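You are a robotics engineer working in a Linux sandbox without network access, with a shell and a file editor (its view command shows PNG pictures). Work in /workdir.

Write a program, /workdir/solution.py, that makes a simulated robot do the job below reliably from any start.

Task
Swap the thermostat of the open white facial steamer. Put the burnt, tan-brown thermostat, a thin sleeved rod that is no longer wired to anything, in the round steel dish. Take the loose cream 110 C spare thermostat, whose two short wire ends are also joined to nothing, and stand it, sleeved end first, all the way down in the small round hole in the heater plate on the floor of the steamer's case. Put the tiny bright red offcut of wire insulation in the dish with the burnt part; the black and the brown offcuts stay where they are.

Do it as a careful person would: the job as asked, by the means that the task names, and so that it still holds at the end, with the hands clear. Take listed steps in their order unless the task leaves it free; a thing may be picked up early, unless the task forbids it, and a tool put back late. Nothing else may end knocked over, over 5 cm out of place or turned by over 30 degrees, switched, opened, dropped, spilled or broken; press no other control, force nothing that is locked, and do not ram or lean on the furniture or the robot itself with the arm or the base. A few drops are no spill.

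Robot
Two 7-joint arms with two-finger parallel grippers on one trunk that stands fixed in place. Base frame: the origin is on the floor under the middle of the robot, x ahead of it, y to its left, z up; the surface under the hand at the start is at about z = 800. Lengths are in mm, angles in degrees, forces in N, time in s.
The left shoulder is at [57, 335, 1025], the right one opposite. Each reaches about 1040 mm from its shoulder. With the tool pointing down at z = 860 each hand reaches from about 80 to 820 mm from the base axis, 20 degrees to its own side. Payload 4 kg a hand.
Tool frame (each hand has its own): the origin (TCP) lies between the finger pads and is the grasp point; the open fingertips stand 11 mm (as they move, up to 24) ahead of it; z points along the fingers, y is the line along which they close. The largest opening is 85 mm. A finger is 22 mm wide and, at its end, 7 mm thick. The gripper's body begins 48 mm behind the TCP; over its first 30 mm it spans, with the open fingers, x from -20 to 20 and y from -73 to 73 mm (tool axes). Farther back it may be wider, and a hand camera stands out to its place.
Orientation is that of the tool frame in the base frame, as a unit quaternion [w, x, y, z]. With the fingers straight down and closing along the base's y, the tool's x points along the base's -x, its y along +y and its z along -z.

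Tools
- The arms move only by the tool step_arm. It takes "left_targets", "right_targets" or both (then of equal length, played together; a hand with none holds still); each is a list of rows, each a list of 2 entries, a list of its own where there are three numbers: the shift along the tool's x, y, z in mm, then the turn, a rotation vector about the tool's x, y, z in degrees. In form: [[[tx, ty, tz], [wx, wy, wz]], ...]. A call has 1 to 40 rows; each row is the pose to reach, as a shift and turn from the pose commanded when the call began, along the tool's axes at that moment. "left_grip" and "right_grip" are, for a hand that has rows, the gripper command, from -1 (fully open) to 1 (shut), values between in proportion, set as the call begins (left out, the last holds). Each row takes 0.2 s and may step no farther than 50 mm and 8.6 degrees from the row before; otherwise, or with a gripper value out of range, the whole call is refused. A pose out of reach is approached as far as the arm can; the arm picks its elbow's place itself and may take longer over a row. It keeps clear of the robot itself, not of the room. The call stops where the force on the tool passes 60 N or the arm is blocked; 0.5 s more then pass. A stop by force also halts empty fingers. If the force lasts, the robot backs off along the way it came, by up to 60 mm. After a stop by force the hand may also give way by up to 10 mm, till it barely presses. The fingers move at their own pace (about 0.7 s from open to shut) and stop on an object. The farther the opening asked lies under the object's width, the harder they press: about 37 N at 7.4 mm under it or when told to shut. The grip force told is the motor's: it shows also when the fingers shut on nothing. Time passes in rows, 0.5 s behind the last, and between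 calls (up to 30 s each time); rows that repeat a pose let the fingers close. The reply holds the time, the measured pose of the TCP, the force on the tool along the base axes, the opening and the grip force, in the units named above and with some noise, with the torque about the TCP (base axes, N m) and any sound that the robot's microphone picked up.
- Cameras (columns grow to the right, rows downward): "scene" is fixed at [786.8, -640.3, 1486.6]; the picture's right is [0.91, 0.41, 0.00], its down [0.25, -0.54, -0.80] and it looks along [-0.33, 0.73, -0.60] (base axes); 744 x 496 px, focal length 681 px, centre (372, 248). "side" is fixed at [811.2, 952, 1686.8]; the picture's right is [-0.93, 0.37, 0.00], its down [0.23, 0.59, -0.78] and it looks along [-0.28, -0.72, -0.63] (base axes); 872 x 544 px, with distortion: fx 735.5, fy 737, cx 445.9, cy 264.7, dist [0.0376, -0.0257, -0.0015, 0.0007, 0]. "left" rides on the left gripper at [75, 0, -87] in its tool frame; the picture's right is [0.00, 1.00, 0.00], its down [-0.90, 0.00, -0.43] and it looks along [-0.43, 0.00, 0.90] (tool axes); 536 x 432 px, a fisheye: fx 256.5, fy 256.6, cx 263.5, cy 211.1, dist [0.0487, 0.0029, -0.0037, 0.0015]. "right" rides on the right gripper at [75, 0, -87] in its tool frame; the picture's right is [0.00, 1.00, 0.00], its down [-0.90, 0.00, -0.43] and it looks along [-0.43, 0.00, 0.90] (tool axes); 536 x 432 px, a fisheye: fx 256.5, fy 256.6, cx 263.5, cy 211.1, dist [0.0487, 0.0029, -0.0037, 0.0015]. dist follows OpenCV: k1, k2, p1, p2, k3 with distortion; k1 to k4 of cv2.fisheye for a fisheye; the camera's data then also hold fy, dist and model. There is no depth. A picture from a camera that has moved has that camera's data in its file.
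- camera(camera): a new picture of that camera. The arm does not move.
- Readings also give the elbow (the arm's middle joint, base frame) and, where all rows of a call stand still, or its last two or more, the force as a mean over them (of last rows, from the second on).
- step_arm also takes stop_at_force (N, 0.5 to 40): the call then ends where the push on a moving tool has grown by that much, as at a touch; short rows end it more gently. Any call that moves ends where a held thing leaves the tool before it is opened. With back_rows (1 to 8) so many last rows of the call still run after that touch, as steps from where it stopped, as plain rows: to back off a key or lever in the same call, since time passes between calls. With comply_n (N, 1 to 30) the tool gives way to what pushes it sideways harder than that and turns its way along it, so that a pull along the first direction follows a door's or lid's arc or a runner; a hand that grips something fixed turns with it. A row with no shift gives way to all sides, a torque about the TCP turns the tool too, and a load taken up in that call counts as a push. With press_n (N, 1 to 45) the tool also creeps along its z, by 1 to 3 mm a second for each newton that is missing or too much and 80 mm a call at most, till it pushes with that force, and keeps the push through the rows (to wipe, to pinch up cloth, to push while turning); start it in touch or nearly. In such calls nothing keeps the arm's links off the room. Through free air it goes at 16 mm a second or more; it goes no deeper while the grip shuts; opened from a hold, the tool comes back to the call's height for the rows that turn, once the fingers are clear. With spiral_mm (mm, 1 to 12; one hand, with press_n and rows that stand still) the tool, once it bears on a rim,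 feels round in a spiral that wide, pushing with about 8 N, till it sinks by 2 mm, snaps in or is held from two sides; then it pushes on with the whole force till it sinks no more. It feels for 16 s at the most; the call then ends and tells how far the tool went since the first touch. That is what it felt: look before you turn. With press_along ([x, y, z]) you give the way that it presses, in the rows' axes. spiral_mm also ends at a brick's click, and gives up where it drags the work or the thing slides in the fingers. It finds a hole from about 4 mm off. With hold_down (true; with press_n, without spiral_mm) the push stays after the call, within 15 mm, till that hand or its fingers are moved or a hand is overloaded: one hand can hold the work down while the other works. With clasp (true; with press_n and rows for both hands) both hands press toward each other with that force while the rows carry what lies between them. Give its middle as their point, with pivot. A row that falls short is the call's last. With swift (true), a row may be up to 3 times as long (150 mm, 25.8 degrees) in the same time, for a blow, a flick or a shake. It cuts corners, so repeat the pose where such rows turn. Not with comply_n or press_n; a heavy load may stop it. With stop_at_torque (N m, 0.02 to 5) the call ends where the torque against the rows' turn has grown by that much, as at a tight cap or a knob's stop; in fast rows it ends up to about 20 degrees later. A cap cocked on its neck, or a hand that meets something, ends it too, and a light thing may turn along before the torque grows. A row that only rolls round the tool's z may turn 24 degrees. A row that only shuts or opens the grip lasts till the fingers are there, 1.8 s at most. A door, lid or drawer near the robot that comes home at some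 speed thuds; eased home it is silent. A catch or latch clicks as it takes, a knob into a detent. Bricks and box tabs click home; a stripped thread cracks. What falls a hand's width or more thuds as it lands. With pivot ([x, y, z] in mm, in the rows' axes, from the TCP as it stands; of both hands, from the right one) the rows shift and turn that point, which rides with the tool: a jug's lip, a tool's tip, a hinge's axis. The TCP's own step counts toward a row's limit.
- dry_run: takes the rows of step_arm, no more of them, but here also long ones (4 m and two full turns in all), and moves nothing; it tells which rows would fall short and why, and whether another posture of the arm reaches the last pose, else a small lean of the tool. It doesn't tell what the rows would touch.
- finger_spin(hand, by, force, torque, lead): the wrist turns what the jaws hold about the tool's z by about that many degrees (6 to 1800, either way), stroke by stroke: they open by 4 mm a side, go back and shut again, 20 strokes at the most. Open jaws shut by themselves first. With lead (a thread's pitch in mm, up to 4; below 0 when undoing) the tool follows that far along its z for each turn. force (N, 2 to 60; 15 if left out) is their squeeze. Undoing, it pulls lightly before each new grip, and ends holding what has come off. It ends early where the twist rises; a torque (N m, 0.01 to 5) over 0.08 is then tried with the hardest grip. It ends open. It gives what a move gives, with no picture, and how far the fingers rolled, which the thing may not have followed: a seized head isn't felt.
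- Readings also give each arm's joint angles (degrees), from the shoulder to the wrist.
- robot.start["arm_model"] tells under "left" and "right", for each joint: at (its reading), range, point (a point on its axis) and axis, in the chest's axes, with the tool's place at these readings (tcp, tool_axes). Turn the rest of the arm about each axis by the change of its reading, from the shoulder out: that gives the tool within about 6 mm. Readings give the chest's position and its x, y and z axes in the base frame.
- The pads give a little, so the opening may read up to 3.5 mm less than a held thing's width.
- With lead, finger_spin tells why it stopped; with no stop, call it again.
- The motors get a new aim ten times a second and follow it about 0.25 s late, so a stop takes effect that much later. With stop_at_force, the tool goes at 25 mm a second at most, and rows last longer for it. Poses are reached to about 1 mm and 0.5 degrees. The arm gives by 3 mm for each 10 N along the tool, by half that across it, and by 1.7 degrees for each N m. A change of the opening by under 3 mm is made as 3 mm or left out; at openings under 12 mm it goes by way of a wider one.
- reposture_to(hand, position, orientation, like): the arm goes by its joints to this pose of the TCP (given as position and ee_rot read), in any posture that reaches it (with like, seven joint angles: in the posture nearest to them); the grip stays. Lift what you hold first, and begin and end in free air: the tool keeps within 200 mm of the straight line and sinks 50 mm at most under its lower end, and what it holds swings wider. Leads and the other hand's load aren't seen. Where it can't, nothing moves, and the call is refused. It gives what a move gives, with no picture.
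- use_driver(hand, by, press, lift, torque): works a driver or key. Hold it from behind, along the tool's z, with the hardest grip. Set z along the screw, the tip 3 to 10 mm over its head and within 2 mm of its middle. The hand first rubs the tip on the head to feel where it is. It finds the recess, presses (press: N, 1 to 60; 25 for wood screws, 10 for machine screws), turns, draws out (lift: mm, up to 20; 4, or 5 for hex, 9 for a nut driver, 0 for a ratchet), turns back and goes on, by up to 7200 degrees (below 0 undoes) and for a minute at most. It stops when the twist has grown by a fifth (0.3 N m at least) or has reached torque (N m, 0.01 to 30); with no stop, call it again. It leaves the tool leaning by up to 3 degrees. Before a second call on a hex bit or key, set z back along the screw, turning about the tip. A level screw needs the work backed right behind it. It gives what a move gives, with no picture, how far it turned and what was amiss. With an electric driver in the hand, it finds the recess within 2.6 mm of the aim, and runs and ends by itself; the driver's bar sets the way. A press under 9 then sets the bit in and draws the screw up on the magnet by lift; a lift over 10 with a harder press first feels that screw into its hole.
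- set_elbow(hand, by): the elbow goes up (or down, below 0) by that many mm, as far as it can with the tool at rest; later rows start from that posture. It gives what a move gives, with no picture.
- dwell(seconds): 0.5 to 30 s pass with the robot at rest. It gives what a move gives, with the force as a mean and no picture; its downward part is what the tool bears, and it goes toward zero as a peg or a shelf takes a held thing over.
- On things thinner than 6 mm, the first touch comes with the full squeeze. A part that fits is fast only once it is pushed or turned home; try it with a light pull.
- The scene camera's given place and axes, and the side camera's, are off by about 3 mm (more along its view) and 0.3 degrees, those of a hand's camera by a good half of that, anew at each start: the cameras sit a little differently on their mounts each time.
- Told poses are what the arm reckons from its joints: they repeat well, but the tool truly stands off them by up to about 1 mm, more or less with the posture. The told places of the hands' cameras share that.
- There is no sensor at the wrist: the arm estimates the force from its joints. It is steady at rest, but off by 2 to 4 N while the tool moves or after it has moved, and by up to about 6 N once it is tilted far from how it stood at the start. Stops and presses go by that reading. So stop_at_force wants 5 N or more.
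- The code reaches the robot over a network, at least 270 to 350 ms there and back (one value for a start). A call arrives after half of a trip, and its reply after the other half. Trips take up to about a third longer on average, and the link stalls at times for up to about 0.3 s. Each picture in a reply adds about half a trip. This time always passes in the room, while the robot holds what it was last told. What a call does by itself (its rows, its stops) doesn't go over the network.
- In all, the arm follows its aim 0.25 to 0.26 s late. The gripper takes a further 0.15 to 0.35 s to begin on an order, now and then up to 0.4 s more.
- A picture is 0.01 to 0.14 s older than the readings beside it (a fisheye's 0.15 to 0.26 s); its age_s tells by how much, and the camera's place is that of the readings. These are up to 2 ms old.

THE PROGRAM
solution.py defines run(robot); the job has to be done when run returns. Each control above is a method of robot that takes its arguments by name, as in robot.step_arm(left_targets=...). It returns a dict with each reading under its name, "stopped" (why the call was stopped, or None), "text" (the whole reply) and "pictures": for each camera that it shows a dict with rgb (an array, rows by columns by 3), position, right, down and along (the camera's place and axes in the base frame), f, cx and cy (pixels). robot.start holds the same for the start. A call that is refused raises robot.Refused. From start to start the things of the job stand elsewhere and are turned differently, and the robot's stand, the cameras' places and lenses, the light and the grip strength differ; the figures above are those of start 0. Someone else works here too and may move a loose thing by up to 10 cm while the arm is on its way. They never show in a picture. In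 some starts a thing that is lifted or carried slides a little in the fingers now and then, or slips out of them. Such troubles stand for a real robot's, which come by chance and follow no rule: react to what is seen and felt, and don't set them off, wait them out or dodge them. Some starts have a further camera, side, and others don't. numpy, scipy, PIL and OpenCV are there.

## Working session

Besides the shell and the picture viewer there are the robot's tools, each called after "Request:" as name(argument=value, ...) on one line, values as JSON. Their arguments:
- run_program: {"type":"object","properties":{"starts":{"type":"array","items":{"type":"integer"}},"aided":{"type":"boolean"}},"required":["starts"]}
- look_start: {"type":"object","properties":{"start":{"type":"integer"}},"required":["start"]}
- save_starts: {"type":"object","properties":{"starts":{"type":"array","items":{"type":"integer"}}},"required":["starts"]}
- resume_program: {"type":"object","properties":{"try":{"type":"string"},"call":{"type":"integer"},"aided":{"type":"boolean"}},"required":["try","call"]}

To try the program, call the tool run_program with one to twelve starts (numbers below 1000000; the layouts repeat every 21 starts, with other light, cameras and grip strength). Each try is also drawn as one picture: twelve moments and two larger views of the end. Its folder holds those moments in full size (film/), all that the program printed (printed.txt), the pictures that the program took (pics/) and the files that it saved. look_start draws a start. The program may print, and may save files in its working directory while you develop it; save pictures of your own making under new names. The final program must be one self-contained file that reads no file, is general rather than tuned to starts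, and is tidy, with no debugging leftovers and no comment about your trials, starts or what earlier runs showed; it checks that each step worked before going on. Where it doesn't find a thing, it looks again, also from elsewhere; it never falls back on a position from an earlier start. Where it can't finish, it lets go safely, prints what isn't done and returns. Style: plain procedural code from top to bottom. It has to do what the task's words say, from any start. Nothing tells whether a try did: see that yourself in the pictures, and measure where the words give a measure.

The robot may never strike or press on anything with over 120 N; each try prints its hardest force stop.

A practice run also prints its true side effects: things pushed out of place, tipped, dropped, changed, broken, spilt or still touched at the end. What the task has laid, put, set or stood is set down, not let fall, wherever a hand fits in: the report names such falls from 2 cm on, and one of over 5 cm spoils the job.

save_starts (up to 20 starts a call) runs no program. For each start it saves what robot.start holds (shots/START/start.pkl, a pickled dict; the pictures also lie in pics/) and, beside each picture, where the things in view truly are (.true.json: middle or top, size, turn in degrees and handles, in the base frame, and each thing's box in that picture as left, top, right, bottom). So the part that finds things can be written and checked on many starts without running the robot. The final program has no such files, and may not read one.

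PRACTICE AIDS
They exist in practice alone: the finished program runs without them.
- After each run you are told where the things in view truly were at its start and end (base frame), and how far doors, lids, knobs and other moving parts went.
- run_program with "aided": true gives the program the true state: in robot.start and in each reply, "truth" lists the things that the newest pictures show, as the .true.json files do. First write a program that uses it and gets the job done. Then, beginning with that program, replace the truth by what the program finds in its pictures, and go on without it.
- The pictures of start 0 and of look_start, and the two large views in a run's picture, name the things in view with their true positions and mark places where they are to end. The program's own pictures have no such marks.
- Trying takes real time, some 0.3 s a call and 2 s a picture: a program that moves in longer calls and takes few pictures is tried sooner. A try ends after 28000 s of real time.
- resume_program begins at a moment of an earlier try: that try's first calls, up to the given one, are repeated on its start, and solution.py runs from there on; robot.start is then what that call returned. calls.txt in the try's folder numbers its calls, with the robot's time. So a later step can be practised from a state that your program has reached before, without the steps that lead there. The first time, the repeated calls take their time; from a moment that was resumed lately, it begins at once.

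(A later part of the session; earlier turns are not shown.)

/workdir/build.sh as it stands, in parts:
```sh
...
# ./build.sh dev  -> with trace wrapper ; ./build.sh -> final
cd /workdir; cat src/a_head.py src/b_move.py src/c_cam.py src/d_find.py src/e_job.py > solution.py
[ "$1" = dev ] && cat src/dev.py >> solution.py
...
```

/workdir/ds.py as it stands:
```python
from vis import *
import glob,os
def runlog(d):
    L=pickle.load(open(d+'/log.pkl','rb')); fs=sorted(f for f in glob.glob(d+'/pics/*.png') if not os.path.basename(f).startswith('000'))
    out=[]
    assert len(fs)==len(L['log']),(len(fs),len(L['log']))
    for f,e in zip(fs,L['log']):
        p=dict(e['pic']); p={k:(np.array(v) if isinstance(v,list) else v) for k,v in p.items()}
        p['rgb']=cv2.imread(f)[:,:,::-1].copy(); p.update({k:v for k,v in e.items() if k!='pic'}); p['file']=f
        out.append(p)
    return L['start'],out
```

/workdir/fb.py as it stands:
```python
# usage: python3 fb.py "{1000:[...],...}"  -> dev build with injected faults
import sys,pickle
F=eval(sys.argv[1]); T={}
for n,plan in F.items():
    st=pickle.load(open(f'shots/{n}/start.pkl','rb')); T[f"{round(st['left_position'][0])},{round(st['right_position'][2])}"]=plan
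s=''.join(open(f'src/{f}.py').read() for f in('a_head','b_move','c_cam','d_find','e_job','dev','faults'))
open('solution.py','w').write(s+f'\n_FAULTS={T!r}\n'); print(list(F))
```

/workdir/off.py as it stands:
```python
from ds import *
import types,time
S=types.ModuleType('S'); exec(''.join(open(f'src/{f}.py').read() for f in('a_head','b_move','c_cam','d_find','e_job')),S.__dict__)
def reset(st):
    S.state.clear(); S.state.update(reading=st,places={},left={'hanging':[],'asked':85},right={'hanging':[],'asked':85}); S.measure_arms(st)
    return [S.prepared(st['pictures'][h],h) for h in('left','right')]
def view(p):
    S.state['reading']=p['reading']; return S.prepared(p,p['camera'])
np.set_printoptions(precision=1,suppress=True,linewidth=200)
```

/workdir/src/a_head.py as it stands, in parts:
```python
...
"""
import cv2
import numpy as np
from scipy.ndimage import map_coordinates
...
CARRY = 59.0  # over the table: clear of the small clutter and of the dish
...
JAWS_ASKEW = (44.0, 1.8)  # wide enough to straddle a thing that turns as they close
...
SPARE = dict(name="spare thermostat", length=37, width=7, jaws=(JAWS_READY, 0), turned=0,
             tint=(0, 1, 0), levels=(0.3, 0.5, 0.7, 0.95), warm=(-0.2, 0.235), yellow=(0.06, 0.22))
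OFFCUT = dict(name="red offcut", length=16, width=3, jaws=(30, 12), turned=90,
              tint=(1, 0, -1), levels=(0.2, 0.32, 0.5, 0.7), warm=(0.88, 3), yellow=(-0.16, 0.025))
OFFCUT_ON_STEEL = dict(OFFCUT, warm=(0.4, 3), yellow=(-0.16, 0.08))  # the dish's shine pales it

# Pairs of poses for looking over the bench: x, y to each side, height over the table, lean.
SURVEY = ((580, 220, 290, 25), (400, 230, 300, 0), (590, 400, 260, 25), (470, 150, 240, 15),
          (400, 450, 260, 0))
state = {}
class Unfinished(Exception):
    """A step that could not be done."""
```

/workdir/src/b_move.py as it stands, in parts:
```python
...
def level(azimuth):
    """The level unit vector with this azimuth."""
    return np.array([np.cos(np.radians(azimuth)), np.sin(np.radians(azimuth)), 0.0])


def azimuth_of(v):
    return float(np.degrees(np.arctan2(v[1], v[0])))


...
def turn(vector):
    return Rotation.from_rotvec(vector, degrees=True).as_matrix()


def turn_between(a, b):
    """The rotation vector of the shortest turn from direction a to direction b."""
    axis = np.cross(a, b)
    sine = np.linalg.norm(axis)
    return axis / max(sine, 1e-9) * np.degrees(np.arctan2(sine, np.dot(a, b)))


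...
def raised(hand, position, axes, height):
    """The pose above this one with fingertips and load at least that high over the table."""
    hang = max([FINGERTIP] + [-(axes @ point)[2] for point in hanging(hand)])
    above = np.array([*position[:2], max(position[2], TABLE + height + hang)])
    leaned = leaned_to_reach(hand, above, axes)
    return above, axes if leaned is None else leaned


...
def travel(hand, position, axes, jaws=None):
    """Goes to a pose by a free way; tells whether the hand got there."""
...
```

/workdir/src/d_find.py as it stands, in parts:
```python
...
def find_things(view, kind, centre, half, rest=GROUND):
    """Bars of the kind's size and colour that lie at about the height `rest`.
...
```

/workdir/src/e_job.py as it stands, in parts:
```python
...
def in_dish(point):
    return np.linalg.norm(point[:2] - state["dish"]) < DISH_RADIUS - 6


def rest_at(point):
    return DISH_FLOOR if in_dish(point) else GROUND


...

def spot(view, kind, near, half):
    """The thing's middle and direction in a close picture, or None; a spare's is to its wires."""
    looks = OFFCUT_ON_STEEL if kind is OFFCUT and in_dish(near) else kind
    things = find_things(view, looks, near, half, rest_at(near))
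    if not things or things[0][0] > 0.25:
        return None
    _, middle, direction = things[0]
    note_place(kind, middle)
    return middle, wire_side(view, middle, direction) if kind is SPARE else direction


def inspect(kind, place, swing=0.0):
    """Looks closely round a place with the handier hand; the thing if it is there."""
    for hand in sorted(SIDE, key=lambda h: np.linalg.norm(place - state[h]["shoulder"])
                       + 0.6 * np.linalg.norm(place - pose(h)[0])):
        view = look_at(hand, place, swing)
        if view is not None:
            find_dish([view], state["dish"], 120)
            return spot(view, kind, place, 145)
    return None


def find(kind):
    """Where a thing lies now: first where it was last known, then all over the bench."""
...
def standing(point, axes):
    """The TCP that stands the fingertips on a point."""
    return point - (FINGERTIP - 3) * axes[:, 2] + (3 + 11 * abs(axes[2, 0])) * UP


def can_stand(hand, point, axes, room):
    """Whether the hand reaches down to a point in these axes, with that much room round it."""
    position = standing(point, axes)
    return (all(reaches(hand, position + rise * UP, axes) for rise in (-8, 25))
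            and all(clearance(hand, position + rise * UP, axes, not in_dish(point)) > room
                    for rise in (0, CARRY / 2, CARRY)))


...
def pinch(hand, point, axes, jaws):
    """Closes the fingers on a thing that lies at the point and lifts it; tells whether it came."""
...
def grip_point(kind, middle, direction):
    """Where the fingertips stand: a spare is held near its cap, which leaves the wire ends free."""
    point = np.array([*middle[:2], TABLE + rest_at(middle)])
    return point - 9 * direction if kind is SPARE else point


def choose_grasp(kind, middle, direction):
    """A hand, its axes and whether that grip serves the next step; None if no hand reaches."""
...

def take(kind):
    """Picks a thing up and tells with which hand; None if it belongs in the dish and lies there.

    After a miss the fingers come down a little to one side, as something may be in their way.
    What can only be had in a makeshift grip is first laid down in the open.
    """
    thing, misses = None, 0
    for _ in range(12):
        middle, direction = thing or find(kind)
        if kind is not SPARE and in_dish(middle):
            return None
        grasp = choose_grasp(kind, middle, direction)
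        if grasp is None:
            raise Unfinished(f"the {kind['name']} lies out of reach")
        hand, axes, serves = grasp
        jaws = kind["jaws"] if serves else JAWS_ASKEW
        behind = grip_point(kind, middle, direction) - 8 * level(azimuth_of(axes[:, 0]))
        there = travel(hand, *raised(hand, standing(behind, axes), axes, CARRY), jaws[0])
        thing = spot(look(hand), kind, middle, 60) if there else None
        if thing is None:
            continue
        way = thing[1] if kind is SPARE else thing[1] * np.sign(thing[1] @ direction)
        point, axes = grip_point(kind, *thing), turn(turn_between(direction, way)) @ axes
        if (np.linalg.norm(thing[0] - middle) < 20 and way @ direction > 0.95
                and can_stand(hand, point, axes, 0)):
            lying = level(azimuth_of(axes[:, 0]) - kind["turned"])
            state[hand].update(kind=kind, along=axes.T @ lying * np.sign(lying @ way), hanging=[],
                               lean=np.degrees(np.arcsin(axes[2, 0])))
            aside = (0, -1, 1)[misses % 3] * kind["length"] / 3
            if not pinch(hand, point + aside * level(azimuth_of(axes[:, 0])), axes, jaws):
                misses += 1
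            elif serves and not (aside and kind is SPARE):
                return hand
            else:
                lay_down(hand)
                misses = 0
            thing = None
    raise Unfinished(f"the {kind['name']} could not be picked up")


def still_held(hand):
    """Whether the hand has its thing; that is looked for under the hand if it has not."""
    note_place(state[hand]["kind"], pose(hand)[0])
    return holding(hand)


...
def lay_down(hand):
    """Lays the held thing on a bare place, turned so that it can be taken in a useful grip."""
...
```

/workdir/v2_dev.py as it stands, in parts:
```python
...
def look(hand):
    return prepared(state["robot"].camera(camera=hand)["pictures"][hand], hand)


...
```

```bash
cd /workdir && python3 tr.py runs/021_start1003 runs/021_start1006 runs/021_start1004 | cut -c1-1100; python3 - <<'E'
from ds import *
ims=[]
for d,ks in (('021_start1003',(4,5)),('021_start1006',(8,9))):
    st,P=runlog('runs/'+d)
    print([(i,p['who'][:22]) for i,p in enumerate(P[:12])])
    for k in ks: ims.append(cv2.resize(P[k]['rgb'][40:300,118:418],None,fx=1.3,fy=1.3,interpolation=cv2.INTER_CUBIC))
cv2.imwrite('v/m.png',np.hstack(ims)[:,:,::-1])
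E
```

```text
== runs/021_start1003
PLAN [('slip','travel<carry_to_dish','b',0.3),('slip','travel<carry_to_dish','o',0.5)] | SURVEY | f0.77 | f0.82 | f-0.0 | burnt@730,218(-1.0,0.0) | burnt@726,218(-1.0,0.0) | pinch left = True | SLIP injected left [611.2,265.0,882.4] | carry_to_dish left = False | f0.2 | burnt@615,260(-1.0,0.0) | spot burnt = None | f0.2 | burnt@615,261(-1.0,0.0) | spot burnt = None | f0.21 | burnt@614,261(-1.0,0.0) | spot burnt = None | f0.2 | burnt@615,261(-1.0,0.0) | spot burnt = None | f0.22 | burnt@615,261(-1.0,0.0) | spot burnt = None | f0.21 | burnt@615,261(-1.0,0.0) | spot burnt = None | f0.21 | burnt@614,261(-1.0,0.0) | spot burnt = None | f0.19 | burnt@614,261(-1.0,0.0) | spot burnt = None | f0.2 | burnt@615,261(-1.0,0.0) | spot burnt = None | f0.21 | burnt@614,261(-1.0,0.0) | spot burnt = None | f0.21 | burnt@614,261(-1.0,0.0) | spot burnt = None | f0.21 | burnt@615,260(-1.0,0.0) | spot burnt = None
== runs/021_start1006
PLAN [('move','take','b','b',(-70,70),60)] | SURVEY | f0.78 | f0.78 | f0.19 | burnt@781,170(-1.0,0.0) | f0.08 | burnt@781,170(-1.0,0.0) | f0.1 | burnt@781,170(-1.0,0.0) | burnt@776,171(-1.0,0.0) | pinch left = True | RELOCATED | spot burnt = None | f0.0 | spot burnt = None | f0.0 | spot burnt = None | SURVEY | f-0.0 | spot burnt = None | f0.23 | spot burnt = None | SURVEY | f0.51 | spot burnt = None | SURVEY | SURVEY | SURVEY | f-0.0 | spot burnt = None
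== runs/021_start1004
PLAN [('knock',-1,24)] | SURVEY | f0.7 | f0.85 | f-0.0 | burnt@778,220(-1.0,-0.0) | burnt@776,220(-1.0,0.0) | pinch left = True | {l:[-5.9,0.2,21.3] -90.0 90} | f0.81 | burnt@355,279(-1.0,0.0) | carry_to_dish left = True | f0.22 | spare@480,-172(0.0,-1.0) | spare@481,-172(0.0,-1.0) | pinch left = True | {l:[17.5,-0.6,21.2] 0.0 45} | pass_spare left right = True | {r:[-4.6,0.7,40.9] 0.0 0} | KNOCK injected | {r:[-5.0,0.6,41.2] 10.0 0} | tip[-12.7,0.5,72.4] | {r:[-5.7,-0.1,41.1] 10.0 0} | tip[-12.7,0.5,72.4] | feel_into_hole right = 34.38 | hole_filled = True | insert_spare right = True | f0.63 | offcut@500,-49(-1.0,-0.0) | offcut@499,-49(-1.0,-0.0) | pinch right = True | {r:[-1.6,0.9,22.8] -90.0 90} | f0.84 | offcut@353,240(-1.0,0.0) | carry_to_dish right = True | f0.94 | burnt@355,280(-1.0,0.0)
[(0, 'look<survey<find_fixtu'), (1, 'look<survey<find_fixtu'), (2, 'look<look_at<inspect'), (3, 'look<take<put_in_dish'), (4, 'look<look_at<inspect'), (5, 'look<take<put_in_dish'), (6, 'look<look_at<inspect'), (7, 'look<take<put_in_dish'), (8, 'look<look_at<inspect'), (9, 'look<take<put_in_dish'), (10, 'look<look_at<inspect'), (11, 'look<take<put_in_dish')]
[(0, 'look<survey<find_fixtu'), (1, 'look<survey<find_fixtu'), (2, 'look<look_at<inspect'), (3, 'look<look_at<inspect'), (4, 'look<look_at<inspect'), (5, 'look<take<_relocate'), (6, 'look<_relocate<travel'), (7, 'look<take<put_in_dish'), (8, 'look<look_at<inspect'), (9, 'look<look_at<inspect'), (10, 'look<survey<find'), (11, 'look<survey<find')]
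```

View /workdir/v/m.png

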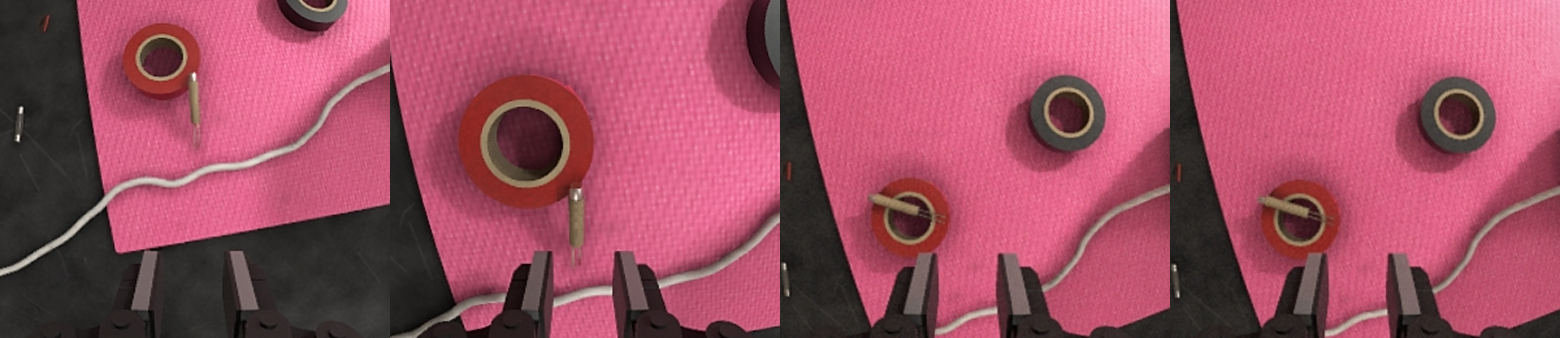

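```bash
cd /workdir && cat > t14.py <<'E'
from off import *
st,P=runlog('runs/021_start1003'); reset(st); S.state['steamer']=np.array([645,-57,0.]); S.state['dish']=np.array([332,370.])
for k in (4,5,7,9):
    v=view(P[k]); print(k,v['position'])
    for rest in (2,10,14,20):
        print('  ',rest,[(round(float(d),2),m,w) for d,m,w in S.find_things(v,S.BURNT,np.array([615,260,800.]),60,rest)])
    K=dict(S.BURNT,warm=(0,3),yellow=(-1,1)); print('   anycolour',[(round(float(d),2),m) for d,m,w in S.find_things(v,K,np.array([615,260,800.]),60,2)])
    for L in (25,31,43,49): print('   len',L,[(round(float(d),2),m) for d,m,w in S.find_things(v,dict(S.BURNT,length=L),np.array([615,260,800.]),60,2)])
st,P=runlog('runs/021_start1006'); reset(st); S.state['steamer']=np.array([695,-107,0.]); S.state['dish']=np.array([360,138.])
for k in (6,7,8,9):
    v=view(P[k]); print(k,v['position'])
    for rest in (2,24):
        print('  ',rest,[(round(float(d),2),m,w) for d,m,w in S.find_things(v,S.BURNT,np.array([710,235,800.]),60,rest)])
E
python3 t14.py
```

```text
4 [ 541.   273.5 1081.5]
   2 [(-1.09, array([614.7, 260.5, 805.5]), array([-1.,  0.,  0.]))]
   10 [(-1.05, array([612.8, 260.9, 813.5]), array([-1.,  0.,  0.]))]
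   14 [(-1.05, array([611.9, 261.1, 817.5]), array([-1.,  0.,  0.]))]
   20 [(-1.05, array([610.6, 261.4, 823.5]), array([-1.,  0.,  0.]))]
   anycolour [(-1.0, array([614.7, 260.5, 805.5]))]
   len 25 []
   len 31 [(-0.71, array([614.7, 260.5, 805.5]))]
   len 43 [(-0.59, array([614.7, 260.5, 805.5]))]
   len 49 []
5 [681.2 257.4 970.9]
   2 []
   10 []
   14 []
   20 []
   anycolour []
   len 25 [(-0.89, array([601.9, 261.7, 805.5]))]
   len 31 [(-1.13, array([601.9, 261.7, 805.5]))]
   len 43 []
   len 49 []
7 [680.9 258.5 969.9]
   2 []
   10 []
   14 []
   20 []
   anycolour []
   len 25 [(-0.87, array([602. , 261.6, 805.5]))]
   len 31 [(-1.17, array([602. , 261.6, 805.5]))]
   len 43 []
   len 49 []
9 [680.6 258.4 969.7]
   2 []
   10 []
   14 []
   20 []
   anycolour []
   len 25 [(-0.91, array([601.8, 261.6, 805.5]))]
   len 31 [(-1.15, array([601.8, 261.6, 805.5]))]
   len 43 []
   len 49 []
6 [748.2 306.  972.3]
   2 []
   24 []
7 [831.6 168.8 979.5]
   2 []
   24 []
8 [ 712.1  185.3 1082.5]
   2 []
   24 []
9 [ 713.5  185.  1082.5]
   2 []
   24 []
```

```bash
cd /workdir && python3 - <<'E'
s=open('src/e_job.py').read()
s=s.replace('''def spot(view, kind, near, half):
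    """The thing's middle and direction in a close picture, or None; a spare's is to its wires."""
    looks = OFFCUT_ON_STEEL if kind is OFFCUT and in_dish(near) else kind
    things = find_things(view, looks, near, half, rest_at(near))
''','''def spot(view, kind, near, half, stretch=1.0):
    """The thing's middle and direction in a close picture, or None; a spare's is to its wires."""
    looks = OFFCUT_ON_STEEL if kind is OFFCUT and in_dish(near) else kind
    looks = dict(looks, length=stretch * looks["length"])
    things = find_things(view, looks, near, half, rest_at(near))
''')
s=s.replace('''def inspect(kind, place, swing=0.0):''','''def spot_again(view, kind, middle):
    """Confirms a thing from close by; one that leans on something seems shorter or longer."""
    return (spot(view, kind, middle, 60) or spot(view, kind, middle, 38, 0.8)
            or spot(view, kind, middle, 42, 1.25))


def inspect(kind, place, swing=0.0):''')
s=s.replace("thing = spot(look(hand), kind, middle, 60) if there else None","thing = spot_again(look(hand), kind, middle) if there else None")
open('src/e_job.py','w').write(s)
E
python3 fb.py "{1003:[('slip','travel<carry_to_dish','b',0.3),('slip','travel<carry_to_dish','o',0.5)],1006:[('move','take','b','b',(-90,-20),70)],1007:[('slip','travel<carry_to_dish','b',0.2)],1010:[('slip','travel<carry_to_dish','b',0.3),('slip','travel<pass_spare','s',0.5)]}"
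```

```text
[1003, 1006, 1007, 1010]
```

Request:
run_program(starts=[1003,1006,1007,1010], aided=true)

```text
start 1003: the program ran to its end; ended at 204 s after 96 calls; force stops 0; side effects: none; picture: runs/022_start1003/film.png
truly, at the start (base frame, mm): burnt thermostat middle [719.0, 220.0, 809.0], turned -90.0 degrees; steel parts dish middle [332.0, 370.0, 821.0], turned -137.0 degrees; spare thermostat middle [430.0, -181.0, 804.0], turned 0.0 degrees; heater hole top [673.0, -40.0, 819.0], turned -90.0 degrees; heat knob middle [545.0, -74.0, 889.0], turned to 35.0 degrees (shut -35.0, open 35.0); steamer power switch middle [542.0, -19.0, 884.0], turned to -25.0 degrees (shut -25.0, open 25.0); steamer cord middle [543.0, 441.0, 807.0]; arm set screw middle [641.0, -92.0, 886.0], turned to 0.0 degrees (shut 0.0, open 540.0); white switch lead middle [605.0, 13.0, 900.0]; insulating tape middle [650.0, 285.0, 814.0], turned 50.0 degrees; wired thermostat middle [596.0, -82.0, 844.0], turned 177.0 degrees; thermostat lead middle [614.0, -54.0, 861.0]; blackened fuse middle [620.0, 420.0, 803.0], turned -11.0 degrees; red wire splice middle [655.0, -48.0, 882.0], turned 106.0 degrees; red wire middle [646.0, -10.0, 884.0]; thermostat lead middle [599.0, -30.0, 842.0]
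truly, at the end (base frame, mm): burnt thermostat middle [329.0, 387.0, 818.0], turned 78.0 degrees; steel parts dish middle [332.0, 370.0, 821.0], turned -137.0 degrees; spare thermostat middle [672.0, -40.0, 850.0], turned 9.0 degrees; heater hole top [673.0, -40.0, 819.0], turned -90.0 degrees; insulation offcut middle [325.0, 348.0, 816.0], turned -89.0 degrees; steamer cord middle [543.0, 441.0, 807.0]; pliers middle [559.0, -568.0, 808.0], turned -15.0 degrees; fuse test button middle [594.0, 630.0, 831.0], slid to -0.0 (shut 0.0, open 2.0); insulation offcut middle [595.0, -445.0, 802.0], turned 110.0 degrees; blackened fuse middle [620.0, 420.0, 803.0], turned -11.0 degrees; fuse tester middle [630.0, 630.0, 818.0], turned -90.0 degrees; steam nozzle middle [645.0, -300.0, 870.0], turned to 0.0 degrees (shut 0.0, open 90.0); insulating tape middle [665.0, -660.0, 809.0], turned -20.0 degrees; steamer plug middle [736.0, 485.0, 818.0], turned -90.0 degrees; insulating tape middle [651.0, 285.0, 814.0], turned 50.0 degrees; outlet breaker middle [827.0, 556.0, 846.0], turned to 25.0 degrees (shut -25.0, open 25.0)
truly, parts that move: heat knob turns from -35 (shut) to 35 (open) degrees: 35 at the start, 35 to 35 on the way, 35 at the end; steamer power switch turns from -25 (shut) to 25 (open) degrees: -25 at the start, -25 to -25 on the way, -25 at the end; arm set screw turns from 0 (shut) to 540 (open) degrees: 0 at the start, 0 to 0 on the way, 0 at the end; steam nozzle turns from 0 (shut) to 90 (open) degrees: -0 at the start, -0 to -0 on the way, 0 at the end; rear strap screw turns from 0 (shut) to 540 (open) degrees: 0 at the start, 0 to 0 on the way, 0 at the end; fuse test button slides from 0 (shut) to 2 (open) mm: -0 at the start, -0 to -0 on the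 way, -0 at the end; nose plate screw turns from 0 (shut) to 540 (open) degrees: 0 at the start, 0 to 0 on the way, 0 at the end; corner plate screw turns from 0 (shut) to 540 (open) degrees: 0 at the start, 0 to 0 on the way, 0 at the end
The burnt thermostat and the red offcut lie in the dish; the spare stands in the hole.

start 1006: the program ran to its end; ended at 205 s after 98 calls; force stops 0; side effects: none; picture: runs/022_start1006/film.png
truly, at the start (base frame, mm): burnt thermostat middle [769.0, 170.0, 809.0], turned -90.0 degrees; steel parts dish middle [360.0, 138.0, 821.0], turned 162.0 degrees; spare thermostat middle [480.0, -231.0, 804.0], turned 0.0 degrees; insulation offcut middle [500.0, -100.0, 802.0], turned -90.0 degrees; heat knob middle [595.0, -124.0, 889.0], turned to 35.0 degrees (shut -35.0, open 35.0); steamer power switch middle [592.0, -69.0, 884.0], turned to -25.0 degrees (shut -25.0, open 25.0); white switch lead middle [655.0, -37.0, 900.0]; wired thermostat middle [646.0, -132.0, 844.0], turned 177.0 degrees; thermostat lead middle [664.0, -104.0, 861.0]; steamer cord middle [593.0, 391.0, 807.0]; red wire splice middle [705.0, -98.0, 882.0], turned 106.0 degrees; white lamp lead middle [669.0, -24.0, 881.0]; insulating tape middle [700.0, 235.0, 814.0], turned 50.0 degrees; red wire middle [696.0, -60.0, 884.0]; facial steamer middle [695.0, -107.0, 875.0], turned -90.0 degrees; brown wire middle [669.0, -45.0, 851.0]
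truly, at the end (base frame, mm): burnt thermostat middle [342.0, 140.0, 818.0], turned -19.0 degrees; steel parts dish middle [360.0, 138.0, 821.0], turned 162.0 degrees; spare thermostat middle [724.0, -89.0, 850.0], turned 10.0 degrees; insulation offcut middle [376.0, 133.0, 816.0], turned -90.0 degrees; fuse test button middle [644.0, 580.0, 831.0], slid to -0.0 (shut 0.0, open 2.0); steamer cord middle [593.0, 391.0, 807.0]; pliers middle [609.0, -618.0, 808.0], turned -15.0 degrees; insulation offcut middle [645.0, -495.0, 802.0], turned 110.0 degrees; steam nozzle middle [695.0, -350.0, 870.0], turned to 0.0 degrees (shut 0.0, open 90.0); fuse tester middle [680.0, 580.0, 818.0], turned -90.0 degrees; blackened fuse middle [670.0, 370.0, 803.0], turned -11.0 degrees; steamer plug middle [786.0, 435.0, 818.0], turned -90.0 degrees; insulating tape middle [715.0, -710.0, 809.0], turned -20.0 degrees; insulating tape middle [700.0, 235.0, 814.0], turned 50.0 degrees; heat knob middle [595.0, -124.0, 889.0], turned to 35.0 degrees (shut -35.0, open 35.0)
truly, parts that move: heat knob turns from -35 (shut) to 35 (open) degrees: 35 at the start, 35 to 35 on the way, 35 at the end; steamer power switch turns from -25 (shut) to 25 (open) degrees: -25 at the start, -25 to -25 on the way, -25 at the end; steam nozzle turns from 0 (shut) to 90 (open) degrees: -0 at the start, -0 to -0 on the way, 0 at the end; arm set screw turns from 0 (shut) to 540 (open) degrees: 0 at the start, 0 to 0 on the way, 0 at the end; fuse test button slides from 0 (shut) to 2 (open) mm: -0 at the start, -0 to -0 on the way, -0 at the end; rear strap screw turns from 0 (shut) to 540 (open) degrees: 0 at the start, 0 to 0 on the way, 0 at the end; nose plate screw turns from 0 (shut) to 540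 (open) degrees: 0 at the start, 0 to 0 on the way, 0 at the end
The burnt thermostat and the red offcut lie in the dish; the spare stands in the hole.

start 1007: the program ran to its end; ended at 162 s after 90 calls; force stops 0; side effects: old thermostat was dropped, not set down; burnt thermostat was let fall 5 cm into its place; picture: runs/022_start1007/film.png
truly, at the start (base frame, mm): burnt thermostat middle [769.0, 220.0, 809.0], turned -90.0 degrees; steel parts dish middle [322.0, 322.0, 821.0], turned 2.0 degrees; spare thermostat middle [480.0, -181.0, 804.0], turned 0.0 degrees; heater hole top [723.0, -40.0, 819.0], turned -90.0 degrees; insulation offcut middle [500.0, -50.0, 802.0], turned -90.0 degrees; heat knob middle [595.0, -74.0, 889.0], turned to 35.0 degrees (shut -35.0, open 35.0); steamer power switch middle [592.0, -19.0, 884.0], turned to -25.0 degrees (shut -25.0, open 25.0); wired thermostat middle [646.0, -82.0, 844.0], turned 177.0 degrees; arm set screw middle [691.0, -91.0, 886.0], turned to 0.0 degrees (shut 0.0, open 540.0); front strap screw middle [671.0, -98.0, 860.0], turned to 0.0 degrees (shut 0.0, open 540.0); white switch lead middle [655.0, 13.0, 900.0]; thermostat lead middle [664.0, -54.0, 861.0]; thermostat lead middle [649.0, -30.0, 842.0]; red wire splice middle [705.0, -48.0, 882.0], turned 106.0 degrees; steam nozzle middle [695.0, -300.0, 870.0], turned to -0.0 degrees (shut 0.0, open 90.0); facial steamer middle [695.0, -57.0, 875.0], turned -90.0 degrees
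truly, at the end (base frame, mm): burnt thermostat middle [693.0, 243.0, 809.0], turned -95.0 degrees; steel parts dish middle [322.0, 322.0, 821.0], turned 2.0 degrees; spare thermostat middle [480.0, -181.0, 804.0], turned 0.0 degrees; heater hole top [723.0, -40.0, 819.0], turned -90.0 degrees; insulation offcut middle [500.0, -50.0, 802.0], turned -90.0 degrees; steamer cord middle [593.0, 441.0, 807.0]; pliers middle [609.0, -568.0, 808.0], turned -15.0 degrees; fuse test button middle [644.0, 630.0, 831.0], slid to -0.0 (shut 0.0, open 2.0); insulation offcut middle [645.0, -445.0, 802.0], turned 110.0 degrees; blackened fuse middle [670.0, 420.0, 803.0], turned -11.0 degrees; fuse tester middle [680.0, 630.0, 818.0], turned -90.0 degrees; steam nozzle middle [695.0, -300.0, 870.0], turned to 0.0 degrees (shut 0.0, open 90.0); insulating tape middle [715.0, -660.0, 809.0], turned -20.0 degrees; steamer plug middle [786.0, 485.0, 818.0], turned -90.0 degrees; insulating tape middle [700.0, 285.0, 814.0], turned 50.0 degrees; insulation offcut middle [765.0, 390.0, 802.0], turned 75.0 degrees
truly, parts that move: heat knob turns from -35 (shut) to 35 (open) degrees: 35 at the start, 35 to 35 on the way, 35 at the end; steamer power switch turns from -25 (shut) to 25 (open) degrees: -25 at the start, -25 to -25 on the way, -25 at the end; arm set screw turns from 0 (shut) to 540 (open) degrees: 0 at the start, 0 to 0 on the way, 0 at the end; front strap screw turns from 0 (shut) to 540 (open) degrees: 0 at the start, 0 to 0 on the way, 0 at the end; steam nozzle turns from 0 (shut) to 90 (open) degrees: -0 at the start, -0 to -0 on the way, 0 at the end; rear strap screw turns from 0 (shut) to 540 (open) degrees: 0 at the start, 0 to 0 on the way, 0 at the end;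 nose plate screw turns from 0 (shut) to 540 (open) degrees: 0 at the start, 0 to 0 on the way, 0 at the end; fuse test button slides from 0 (shut) to 2 (open) mm: -0 at the start, -0 to -0 on the way, -0 at the end
Stopped: the burnt thermostat could not be picked up. Not done: put the burnt thermostat in the dish; stand the spare in the hole; put the red offcut in the dish; see that the burnt thermostat is still in the dish.

start 1010: the program ran to its end; ended at 218 s after 106 calls; force stops 0; side effects: none; picture: runs/022_start1010/film.png
truly, at the start (base frame, mm): burnt thermostat middle [769.0, 220.0, 809.0], turned -90.0 degrees; steel parts dish middle [408.0, 319.0, 821.0], turned 15.0 degrees; spare thermostat middle [480.0, -181.0, 804.0], turned 0.0 degrees; insulation offcut middle [500.0, -50.0, 802.0], turned -90.0 degrees; heat knob middle [595.0, -74.0, 889.0], turned to 35.0 degrees (shut -35.0, open 35.0); steamer power switch middle [592.0, -19.0, 884.0], turned to -25.0 degrees (shut -25.0, open 25.0); wired thermostat middle [646.0, -82.0, 844.0], turned 177.0 degrees; arm set screw middle [691.0, -92.0, 886.0], turned to 0.0 degrees (shut 0.0, open 540.0); thermostat lead middle [664.0, -54.0, 861.0]; white switch lead middle [655.0, 13.0, 900.0]; steamer cord middle [593.0, 441.0, 807.0]; insulating tape middle [700.0, 285.0, 814.0], turned 50.0 degrees; thermostat lead middle [649.0, -30.0, 842.0]; steam nozzle middle [695.0, -300.0, 870.0], turned to -0.0 degrees (shut 0.0, open 90.0); red wire splice middle [705.0, -48.0, 882.0], turned 106.0 degrees; facial steamer middle [695.0, -58.0, 875.0], turned -90.0 degrees
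truly, at the end (base frame, mm): burnt thermostat middle [403.0, 337.0, 818.0], turned -90.0 degrees; steel parts dish middle [408.0, 319.0, 821.0], turned 15.0 degrees; spare thermostat middle [723.0, -39.0, 850.0], turned 10.0 degrees; heater hole top [723.0, -40.0, 819.0], turned -90.0 degrees; insulation offcut middle [404.0, 298.0, 816.0], turned -90.0 degrees; steamer cord middle [593.0, 441.0, 807.0]; pliers middle [609.0, -568.0, 808.0], turned -15.0 degrees; fuse test button middle [644.0, 630.0, 831.0], slid to -0.0 (shut 0.0, open 2.0); insulation offcut middle [645.0, -445.0, 802.0], turned 110.0 degrees; blackened fuse middle [670.0, 420.0, 803.0], turned -11.0 degrees; fuse tester middle [680.0, 630.0, 818.0], turned -90.0 degrees; steam nozzle middle [695.0, -300.0, 870.0], turned to 0.0 degrees (shut 0.0, open 90.0); insulating tape middle [715.0, -660.0, 809.0], turned -20.0 degrees; steamer plug middle [786.0, 485.0, 818.0], turned -90.0 degrees; insulating tape middle [700.0, 285.0, 814.0], turned 50.0 degrees
truly, parts that move: heat knob turns from -35 (shut) to 35 (open) degrees: 35 at the start, 35 to 35 on the way, 35 at the end; steamer power switch turns from -25 (shut) to 25 (open) degrees: -25 at the start, -25 to -25 on the way, -25 at the end; arm set screw turns from 0 (shut) to 540 (open) degrees: 0 at the start, 0 to 0 on the way, 0 at the end; steam nozzle turns from 0 (shut) to 90 (open) degrees: -0 at the start, -0 to -0 on the way, 0 at the end; front strap screw turns from 0 (shut) to 540 (open) degrees: 0 at the start, 0 to 0 on the way, 0 at the end; rear strap screw turns from 0 (shut) to 540 (open) degrees: 0 at the start, 0 to 0 on the way, 0 at the end; nose plate screw turns from 0 (shut) to 540 (open) degrees: 0 at the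 start, 0 to 0 on the way, 0 at the end; fuse test button slides from 0 (shut) to 2 (open) mm: -0 at the start, -0 to -0 on the way, -0 at the end
The burnt thermostat and the red offcut lie in the dish; the spare stands in the hole.
```

```bash
cd /workdir; python3 tr.py runs/022_start1007 runs/022_start1003 | cut -c1-900; grep -A0 "lower<pinch" runs/022_start1007/trace.txt | head -8 | cut -c1-100; python3 - <<'E'
from ds import *
st,P=runlog('runs/022_start1007')
cv2.imwrite('v/m.png',cv2.resize(P[5]['rgb'][40:300,118:418],None,fx=2,fy=2,interpolation=cv2.INTER_CUBIC)[:,:,::-1])
E
```

```text
== runs/022_start1007
PLAN [('slip','travel<carry_to_dish','b',0.2)] | SURVEY | f0.73 | f0.8 | f-0.0 | burnt@780,220(-1.0,0.0) | burnt@778,220(-1.0,0.0) | pinch left = True | SLIP injected left [699.6,242.6,882.4] | carry_to_dish left = False | f-0.0 | burnt@703,242(-1.0,0.1) | burnt@701,242(-1.0,0.1) | lower left = False | pinch left = False | f-0.0 | burnt@703,242(-1.0,0.1) | burnt@701,242(-1.0,0.1) | lower left = False | pinch left = False | f-0.0 | burnt@703,242(-1.0,0.1) | burnt@702,242(-1.0,0.1) | lower left = False | pinch left = False | f-0.0 | burnt@703,242(-1.0,0.1) | burnt@701,242(-1.0,0.1) | lower left = False | pinch left = False | f-0.0 | burnt@703,242(-1.0,0.1) | burnt@702,242(-1.0,0.1) | lower left = False | pinch left = False | f-0.0 | burnt@703,242(-1.0,0.1) | burnt@701,242(-1.0,0.1) | lower left = False | pinch left = False | f-0.0 | burnt@703,242(-1.0,0.1) | burnt@701,242(-1.0,0.1) | lower
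== runs/022_start1003
PLAN [('slip','travel<carry_to_dish','b',0.3),('slip','travel<carry_to_dish','o',0.5)] | SURVEY | f0.77 | f0.82 | f-0.0 | burnt@731,218(-1.0,0.0) | burnt@727,218(-1.0,0.0) | pinch left = True | SLIP injected left [611.9,265.1,882.4] | carry_to_dish left = False | f0.2 | burnt@614,247(-1.0,0.2) | burnt@611,248(-1.0,0.2) | pinch left = True | {l:[-7.6,0.5,20.7] 78.0 90} | f0.72 | burnt@337,384(-1.0,0.2) | carry_to_dish left = True | f0.0 | spare@430,-174(-0.0,-1.0) | spare@428,-173(0.0,-1.0) | pinch left = True | {l:[16.6,0.3,20.6] 0.0 45} | pass_spare left right = True | {r:[-5.1,-0.3,42.3] 9.0 0} | tip[-13.4,2.0,72.2] | {r:[-5.4,0.0,41.4] 10.0 0} | tip[-13.7,2.0,72.1] | feel_into_hole right = 33.18 | hole_filled = True | insert_spare right = True | f0.11 | offcut@450,-53(-1.0,0.0) | offcut@448,-52(-1.0,-0.0) | pinch left = True | SLIP injected left [383.1,179.7,883.3] | carry_to_dish lef
[10] t=32.2 move<lower<pinch L[776.6, 220.5, 838.1] o=23.6 Fz=1.2 
[11] t=34.8 move<lower<pinch L[776.0, 220.4, 829.3] o=23.6 Fz=1.9 ['TOUCH']
--
[19] t=52.1 move<lower<pinch L[700.7, 242.3, 847.9] o=23.9 Fz=-0.4 ['TOUCH']
--
[25] t=61.4 move<lower<pinch L[689.5, 243.7, 847.9] o=23.9 Fz=1.9 ['TOUCH']
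--
[31] t=71.0 move<lower<pinch L[711.5, 240.8, 847.9] o=23.9 Fz=-0.3 ['TOUCH']
```

View /workdir/v/m.png

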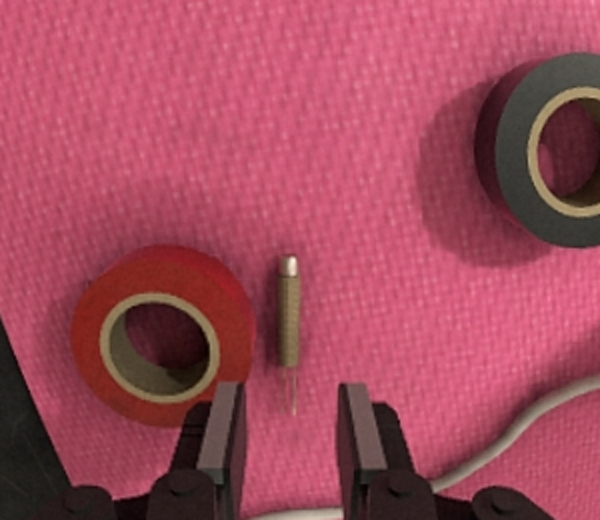

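```bash
cd /workdir && python3 - <<'E'
s=open('src/e_job.py').read()
old=s[s.index('def take(kind):'):s.index('def still_held')]
new='''def take(kind):
    """Picks a thing up and tells with which hand; None if it belongs in the dish and lies there.

    After two misses the fingers come down off its middle, as something may be in their way.
    What can only be had in a makeshift grip is first laid down in the open.
    """
    thing, sidesteps = None, cycle(SIDESTEPS)
    for _ in range(14):
        middle, direction = thing or find(kind)
        if kind is not SPARE and in_dish(middle):
            return None
        grasp = choose_grasp(kind, middle, direction)
        if grasp is None:
            raise Unfinished(f"the {kind['name']} lies out of reach")
        hand, axes, serves = grasp
        jaws = kind["jaws"] if serves else JAWS_ASKEW
        behind = grip_point(kind, middle, direction) - 8 * level(azimuth_of(axes[:, 0]))
        there = travel(hand, *raised(hand, standing(behind, axes), axes, CARRY), jaws[0])
        thing = spot_again(look(hand), kind, middle) if there else None
        if thing is None:
            continue
        way = thing[1] if kind is SPARE else thing[1] * np.sign(thing[1] @ direction)
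        if np.linalg.norm(thing[0] - middle) > 20 or way @ direction < 0.95:
            continue
        axes = turn(turn_between(direction, way)) @ axes
        heading, (ahead, aside) = azimuth_of(axes[:, 0]), next(sidesteps)
        point = (grip_point(kind, *thing) + ahead * kind["length"] * level(heading)
                 + aside * level(heading + 90))
        if can_stand(hand, point, axes, 0):
            thing, lying = None, level(heading - kind["turned"])
            state[hand].update(kind=kind, along=axes.T @ lying * np.sign(lying @ way), hanging=[],
                               lean=np.degrees(np.arcsin(axes[2, 0])))
            if pinch(hand, point, axes, jaws):
                if serves and not ahead:
                    return hand
                lay_down(hand)
                sidesteps = cycle(SIDESTEPS)
    raise Unfinished(f"the {kind['name']} could not be picked up")


'''
s=s.replace(old,new)
open('src/e_job.py','w').write(s)
s=open('src/a_head.py').read()
s=s.replace('import cv2\n','from itertools import cycle\n\nimport cv2\n')
s=s.replace('''
# Pairs of poses for looking''','''
# Where the fingers come down, in turn: ahead of a thing's middle (in its lengths) and to the side.
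SIDESTEPS = ((0, 0), (0, 0), (0.5, 6), (0.5, -6), (-0.5, 6), (-0.5, -6))

# Pairs of poses for looking''')
open('src/a_head.py','w').write(s)
E
python3 fb.py "{1007:[('slip','travel<carry_to_dish','b',0.2)],1003:[('slip','travel<carry_to_dish','b',0.2)],1018:[('slip','travel<carry_to_dish','b',0.25)]}"
```

```text
[1007, 1003, 1018]
```

Request:
run_program(starts=[1007,1003,1018], aided=true)

```text
start 1007: the program ran to its end; ended at 240 s after 116 calls; force stops 0; side effects: none; picture: runs/023_start1007/film.png
truly, at the start (base frame, mm): burnt thermostat middle [769.0, 220.0, 809.0], turned -90.0 degrees; steel parts dish middle [322.0, 322.0, 821.0], turned 2.0 degrees; spare thermostat middle [480.0, -181.0, 804.0], turned 0.0 degrees; heater hole top [723.0, -40.0, 819.0], turned -90.0 degrees; insulation offcut middle [500.0, -50.0, 802.0], turned -90.0 degrees; heat knob middle [595.0, -74.0, 889.0], turned to 35.0 degrees (shut -35.0, open 35.0); steamer power switch middle [592.0, -19.0, 884.0], turned to -25.0 degrees (shut -25.0, open 25.0); wired thermostat middle [646.0, -82.0, 844.0], turned 177.0 degrees; arm set screw middle [691.0, -91.0, 886.0], turned to 0.0 degrees (shut 0.0, open 540.0); front strap screw middle [671.0, -98.0, 860.0], turned to 0.0 degrees (shut 0.0, open 540.0); white switch lead middle [655.0, 13.0, 900.0]; thermostat lead middle [664.0, -54.0, 861.0]; thermostat lead middle [649.0, -30.0, 842.0]; red wire splice middle [705.0, -48.0, 882.0], turned 106.0 degrees; steam nozzle middle [695.0, -300.0, 870.0], turned to -0.0 degrees (shut 0.0, open 90.0); facial steamer middle [695.0, -57.0, 875.0], turned -90.0 degrees
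truly, at the end (base frame, mm): burnt thermostat middle [317.0, 342.0, 818.0], turned -95.0 degrees; steel parts dish middle [322.0, 322.0, 821.0], turned 2.0 degrees; spare thermostat middle [723.0, -39.0, 850.0], turned 10.0 degrees; heater hole top [723.0, -40.0, 819.0], turned -90.0 degrees; insulation offcut middle [320.0, 301.0, 816.0], turned -90.0 degrees; steamer cord middle [593.0, 441.0, 807.0]; pliers middle [609.0, -568.0, 808.0], turned -15.0 degrees; fuse test button middle [644.0, 630.0, 831.0], slid to -0.0 (shut 0.0, open 2.0); insulation offcut middle [645.0, -445.0, 802.0], turned 110.0 degrees; blackened fuse middle [670.0, 420.0, 803.0], turned -11.0 degrees; fuse tester middle [680.0, 630.0, 818.0], turned -90.0 degrees; steam nozzle middle [695.0, -300.0, 870.0], turned to 0.0 degrees (shut 0.0, open 90.0); insulating tape middle [715.0, -660.0, 809.0], turned -20.0 degrees; steamer plug middle [786.0, 485.0, 818.0], turned -90.0 degrees; insulating tape middle [700.0, 286.0, 814.0], turned 50.0 degrees
truly, parts that move: heat knob turns from -35 (shut) to 35 (open) degrees: 35 at the start, 35 to 35 on the way, 35 at the end; steamer power switch turns from -25 (shut) to 25 (open) degrees: -25 at the start, -25 to -25 on the way, -25 at the end; arm set screw turns from 0 (shut) to 540 (open) degrees: 0 at the start, 0 to 0 on the way, 0 at the end; front strap screw turns from 0 (shut) to 540 (open) degrees: 0 at the start, 0 to 0 on the way, 0 at the end; steam nozzle turns from 0 (shut) to 90 (open) degrees: -0 at the start, -0 to -0 on the way, 0 at the end; rear strap screw turns from 0 (shut) to 540 (open) degrees: 0 at the start, 0 to 0 on the way, 0 at the end; nose plate screw turns from 0 (shut) to 540 (open) degrees: 0 at the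 start, 0 to 0 on the way, 0 at the end; fuse test button slides from 0 (shut) to 2 (open) mm: -0 at the start, -0 to -0 on the way, -0 at the end
The burnt thermostat and the red offcut lie in the dish; the spare stands in the hole.

start 1003: the program ran to its end; ended at 129 s after 79 calls; force stops 0; side effects: old thermostat was dropped, not set down; burnt thermostat was let fall 5 cm into its place; picture: runs/023_start1003/film.png
truly, at the start (base frame, mm): burnt thermostat middle [719.0, 220.0, 809.0], turned -90.0 degrees; steel parts dish middle [332.0, 370.0, 821.0], turned -137.0 degrees; spare thermostat middle [430.0, -181.0, 804.0], turned 0.0 degrees; heater hole top [673.0, -40.0, 819.0], turned -90.0 degrees; heat knob middle [545.0, -74.0, 889.0], turned to 35.0 degrees (shut -35.0, open 35.0); steamer power switch middle [542.0, -19.0, 884.0], turned to -25.0 degrees (shut -25.0, open 25.0); steamer cord middle [543.0, 441.0, 807.0]; arm set screw middle [641.0, -92.0, 886.0], turned to 0.0 degrees (shut 0.0, open 540.0); white switch lead middle [605.0, 13.0, 900.0]; insulating tape middle [650.0, 285.0, 814.0], turned 50.0 degrees; wired thermostat middle [596.0, -82.0, 844.0], turned 177.0 degrees; thermostat lead middle [614.0, -54.0, 861.0]; blackened fuse middle [620.0, 420.0, 803.0], turned -11.0 degrees; red wire splice middle [655.0, -48.0, 882.0], turned 106.0 degrees; red wire middle [646.0, -10.0, 884.0]; thermostat lead middle [599.0, -30.0, 842.0]
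truly, at the end (base frame, mm): burnt thermostat middle [642.0, 249.0, 809.0], turned -90.0 degrees; steel parts dish middle [332.0, 370.0, 821.0], turned -137.0 degrees; spare thermostat middle [430.0, -181.0, 804.0], turned 0.0 degrees; heater hole top [673.0, -40.0, 819.0], turned -90.0 degrees; insulation offcut middle [450.0, -50.0, 802.0], turned -90.0 degrees; steamer cord middle [543.0, 441.0, 807.0]; pliers middle [559.0, -568.0, 808.0], turned -15.0 degrees; fuse test button middle [594.0, 630.0, 831.0], slid to -0.0 (shut 0.0, open 2.0); insulation offcut middle [595.0, -445.0, 802.0], turned 110.0 degrees; blackened fuse middle [620.0, 420.0, 803.0], turned -11.0 degrees; fuse tester middle [630.0, 630.0, 818.0], turned -90.0 degrees; steam nozzle middle [645.0, -300.0, 870.0], turned to -0.0 degrees (shut 0.0, open 90.0); insulating tape middle [665.0, -660.0, 809.0], turned -20.0 degrees; steamer plug middle [736.0, 485.0, 818.0], turned -90.0 degrees; insulating tape middle [650.0, 285.0, 814.0], turned 50.0 degrees; insulation offcut middle [715.0, 390.0, 802.0], turned 75.0 degrees
truly, parts that move: heat knob turns from -35 (shut) to 35 (open) degrees: 35 at the start, 35 to 35 on the way, 35 at the end; steamer power switch turns from -25 (shut) to 25 (open) degrees: -25 at the start, -25 to -25 on the way, -25 at the end; arm set screw turns from 0 (shut) to 540 (open) degrees: 0 at the start, 0 to 0 on the way, 0 at the end; steam nozzle turns from 0 (shut) to 90 (open) degrees: -0 at the start, -0 to -0 on the way, -0 at the end; front strap screw turns from 0 (shut) to 540 (open) degrees: 0 at the start, 0 to 0 on the way, 0 at the end; rear strap screw turns from 0 (shut) to 540 (open) degrees: 0 at the start, 0 to 0 on the way, 0 at the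 end; fuse test button slides from 0 (shut) to 2 (open) mm: -0 at the start, -0 to -0 on the way, -0 at the end; breaker test button slides from 0 (shut) to 2 (open) mm: -0 at the start, -0 to -0 on the way, -0 at the end
Stopped: the burnt thermostat is not to be seen. Not done: put the burnt thermostat in the dish; stand the spare in the hole; put the red offcut in the dish; see that the burnt thermostat is still in the dish.

start 1018: the program ran to its end; ended at 226 s after 111 calls; force stops 0; side effects: none; picture: runs/023_start1018/film.png
truly, at the start (base frame, mm): burnt thermostat middle [769.0, 220.0, 809.0], turned -90.0 degrees; steel parts dish middle [370.0, 320.0, 821.0], turned -83.0 degrees; spare thermostat middle [480.0, -181.0, 804.0], turned 0.0 degrees; heater hole top [723.0, -40.0, 819.0], turned -90.0 degrees; heat knob middle [595.0, -74.0, 889.0], turned to 35.0 degrees (shut -35.0, open 35.0); steamer power switch middle [592.0, -19.0, 884.0], turned to -25.0 degrees (shut -25.0, open 25.0); white switch lead middle [655.0, 13.0, 900.0]; wired thermostat middle [646.0, -82.0, 844.0], turned 177.0 degrees; thermostat lead middle [664.0, -54.0, 861.0]; arm set screw middle [691.0, -92.0, 886.0], turned to 0.0 degrees (shut 0.0, open 540.0); thermostat lead middle [649.0, -30.0, 842.0]; white lamp lead middle [669.0, 26.0, 881.0]; red wire splice middle [705.0, -48.0, 882.0], turned 106.0 degrees; brown wire splice middle [669.0, -35.0, 842.0], turned 16.0 degrees; red wire middle [696.0, -10.0, 884.0]; facial steamer middle [695.0, -58.0, 875.0], turned -90.0 degrees
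truly, at the end (base frame, mm): burnt thermostat middle [366.0, 339.0, 818.0], turned -90.0 degrees; steel parts dish middle [370.0, 320.0, 821.0], turned -83.0 degrees; spare thermostat middle [723.0, -40.0, 850.0], turned 11.0 degrees; heater hole top [723.0, -40.0, 819.0], turned -90.0 degrees; insulation offcut middle [368.0, 299.0, 816.0], turned -68.0 degrees; steamer cord middle [593.0, 441.0, 807.0]; pliers middle [609.0, -568.0, 808.0], turned -15.0 degrees; fuse test button middle [644.0, 630.0, 831.0], slid to -0.0 (shut 0.0, open 2.0); insulation offcut middle [645.0, -445.0, 802.0], turned 110.0 degrees; blackened fuse middle [670.0, 420.0, 803.0], turned -11.0 degrees; fuse tester middle [680.0, 630.0, 818.0], turned -90.0 degrees; steam nozzle middle [695.0, -300.0, 870.0], turned to 0.0 degrees (shut 0.0, open 90.0); insulating tape middle [715.0, -660.0, 809.0], turned -20.0 degrees; steamer plug middle [786.0, 485.0, 818.0], turned -90.0 degrees; insulating tape middle [700.0, 285.0, 814.0], turned 50.0 degrees
truly, parts that move: heat knob turns from -35 (shut) to 35 (open) degrees: 35 at the start, 35 to 35 on the way, 35 at the end; steamer power switch turns from -25 (shut) to 25 (open) degrees: -25 at the start, -25 to -25 on the way, -25 at the end; arm set screw turns from 0 (shut) to 540 (open) degrees: 0 at the start, 0 to 0 on the way, 0 at the end; steam nozzle turns from 0 (shut) to 90 (open) degrees: -0 at the start, -0 to -0 on the way, 0 at the end; rear strap screw turns from 0 (shut) to 540 (open) degrees: 0 at the start, 0 to 0 on the way, 0 at the end; fuse test button slides from 0 (shut) to 2 (open) mm: -0 at the start, -0 to -0 on the way, -0 at the end; nose plate screw turns from 0 (shut) to 540 (open) degrees: 0 at the start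, 0 to 0 on the way, 0 at the end; corner plate screw turns from 0 (shut) to 540 (open) degrees: 0 at the start, 0 to 0 on the way, 0 at the end
The burnt thermostat and the red offcut lie in the dish; the spare stands in the hole.
```

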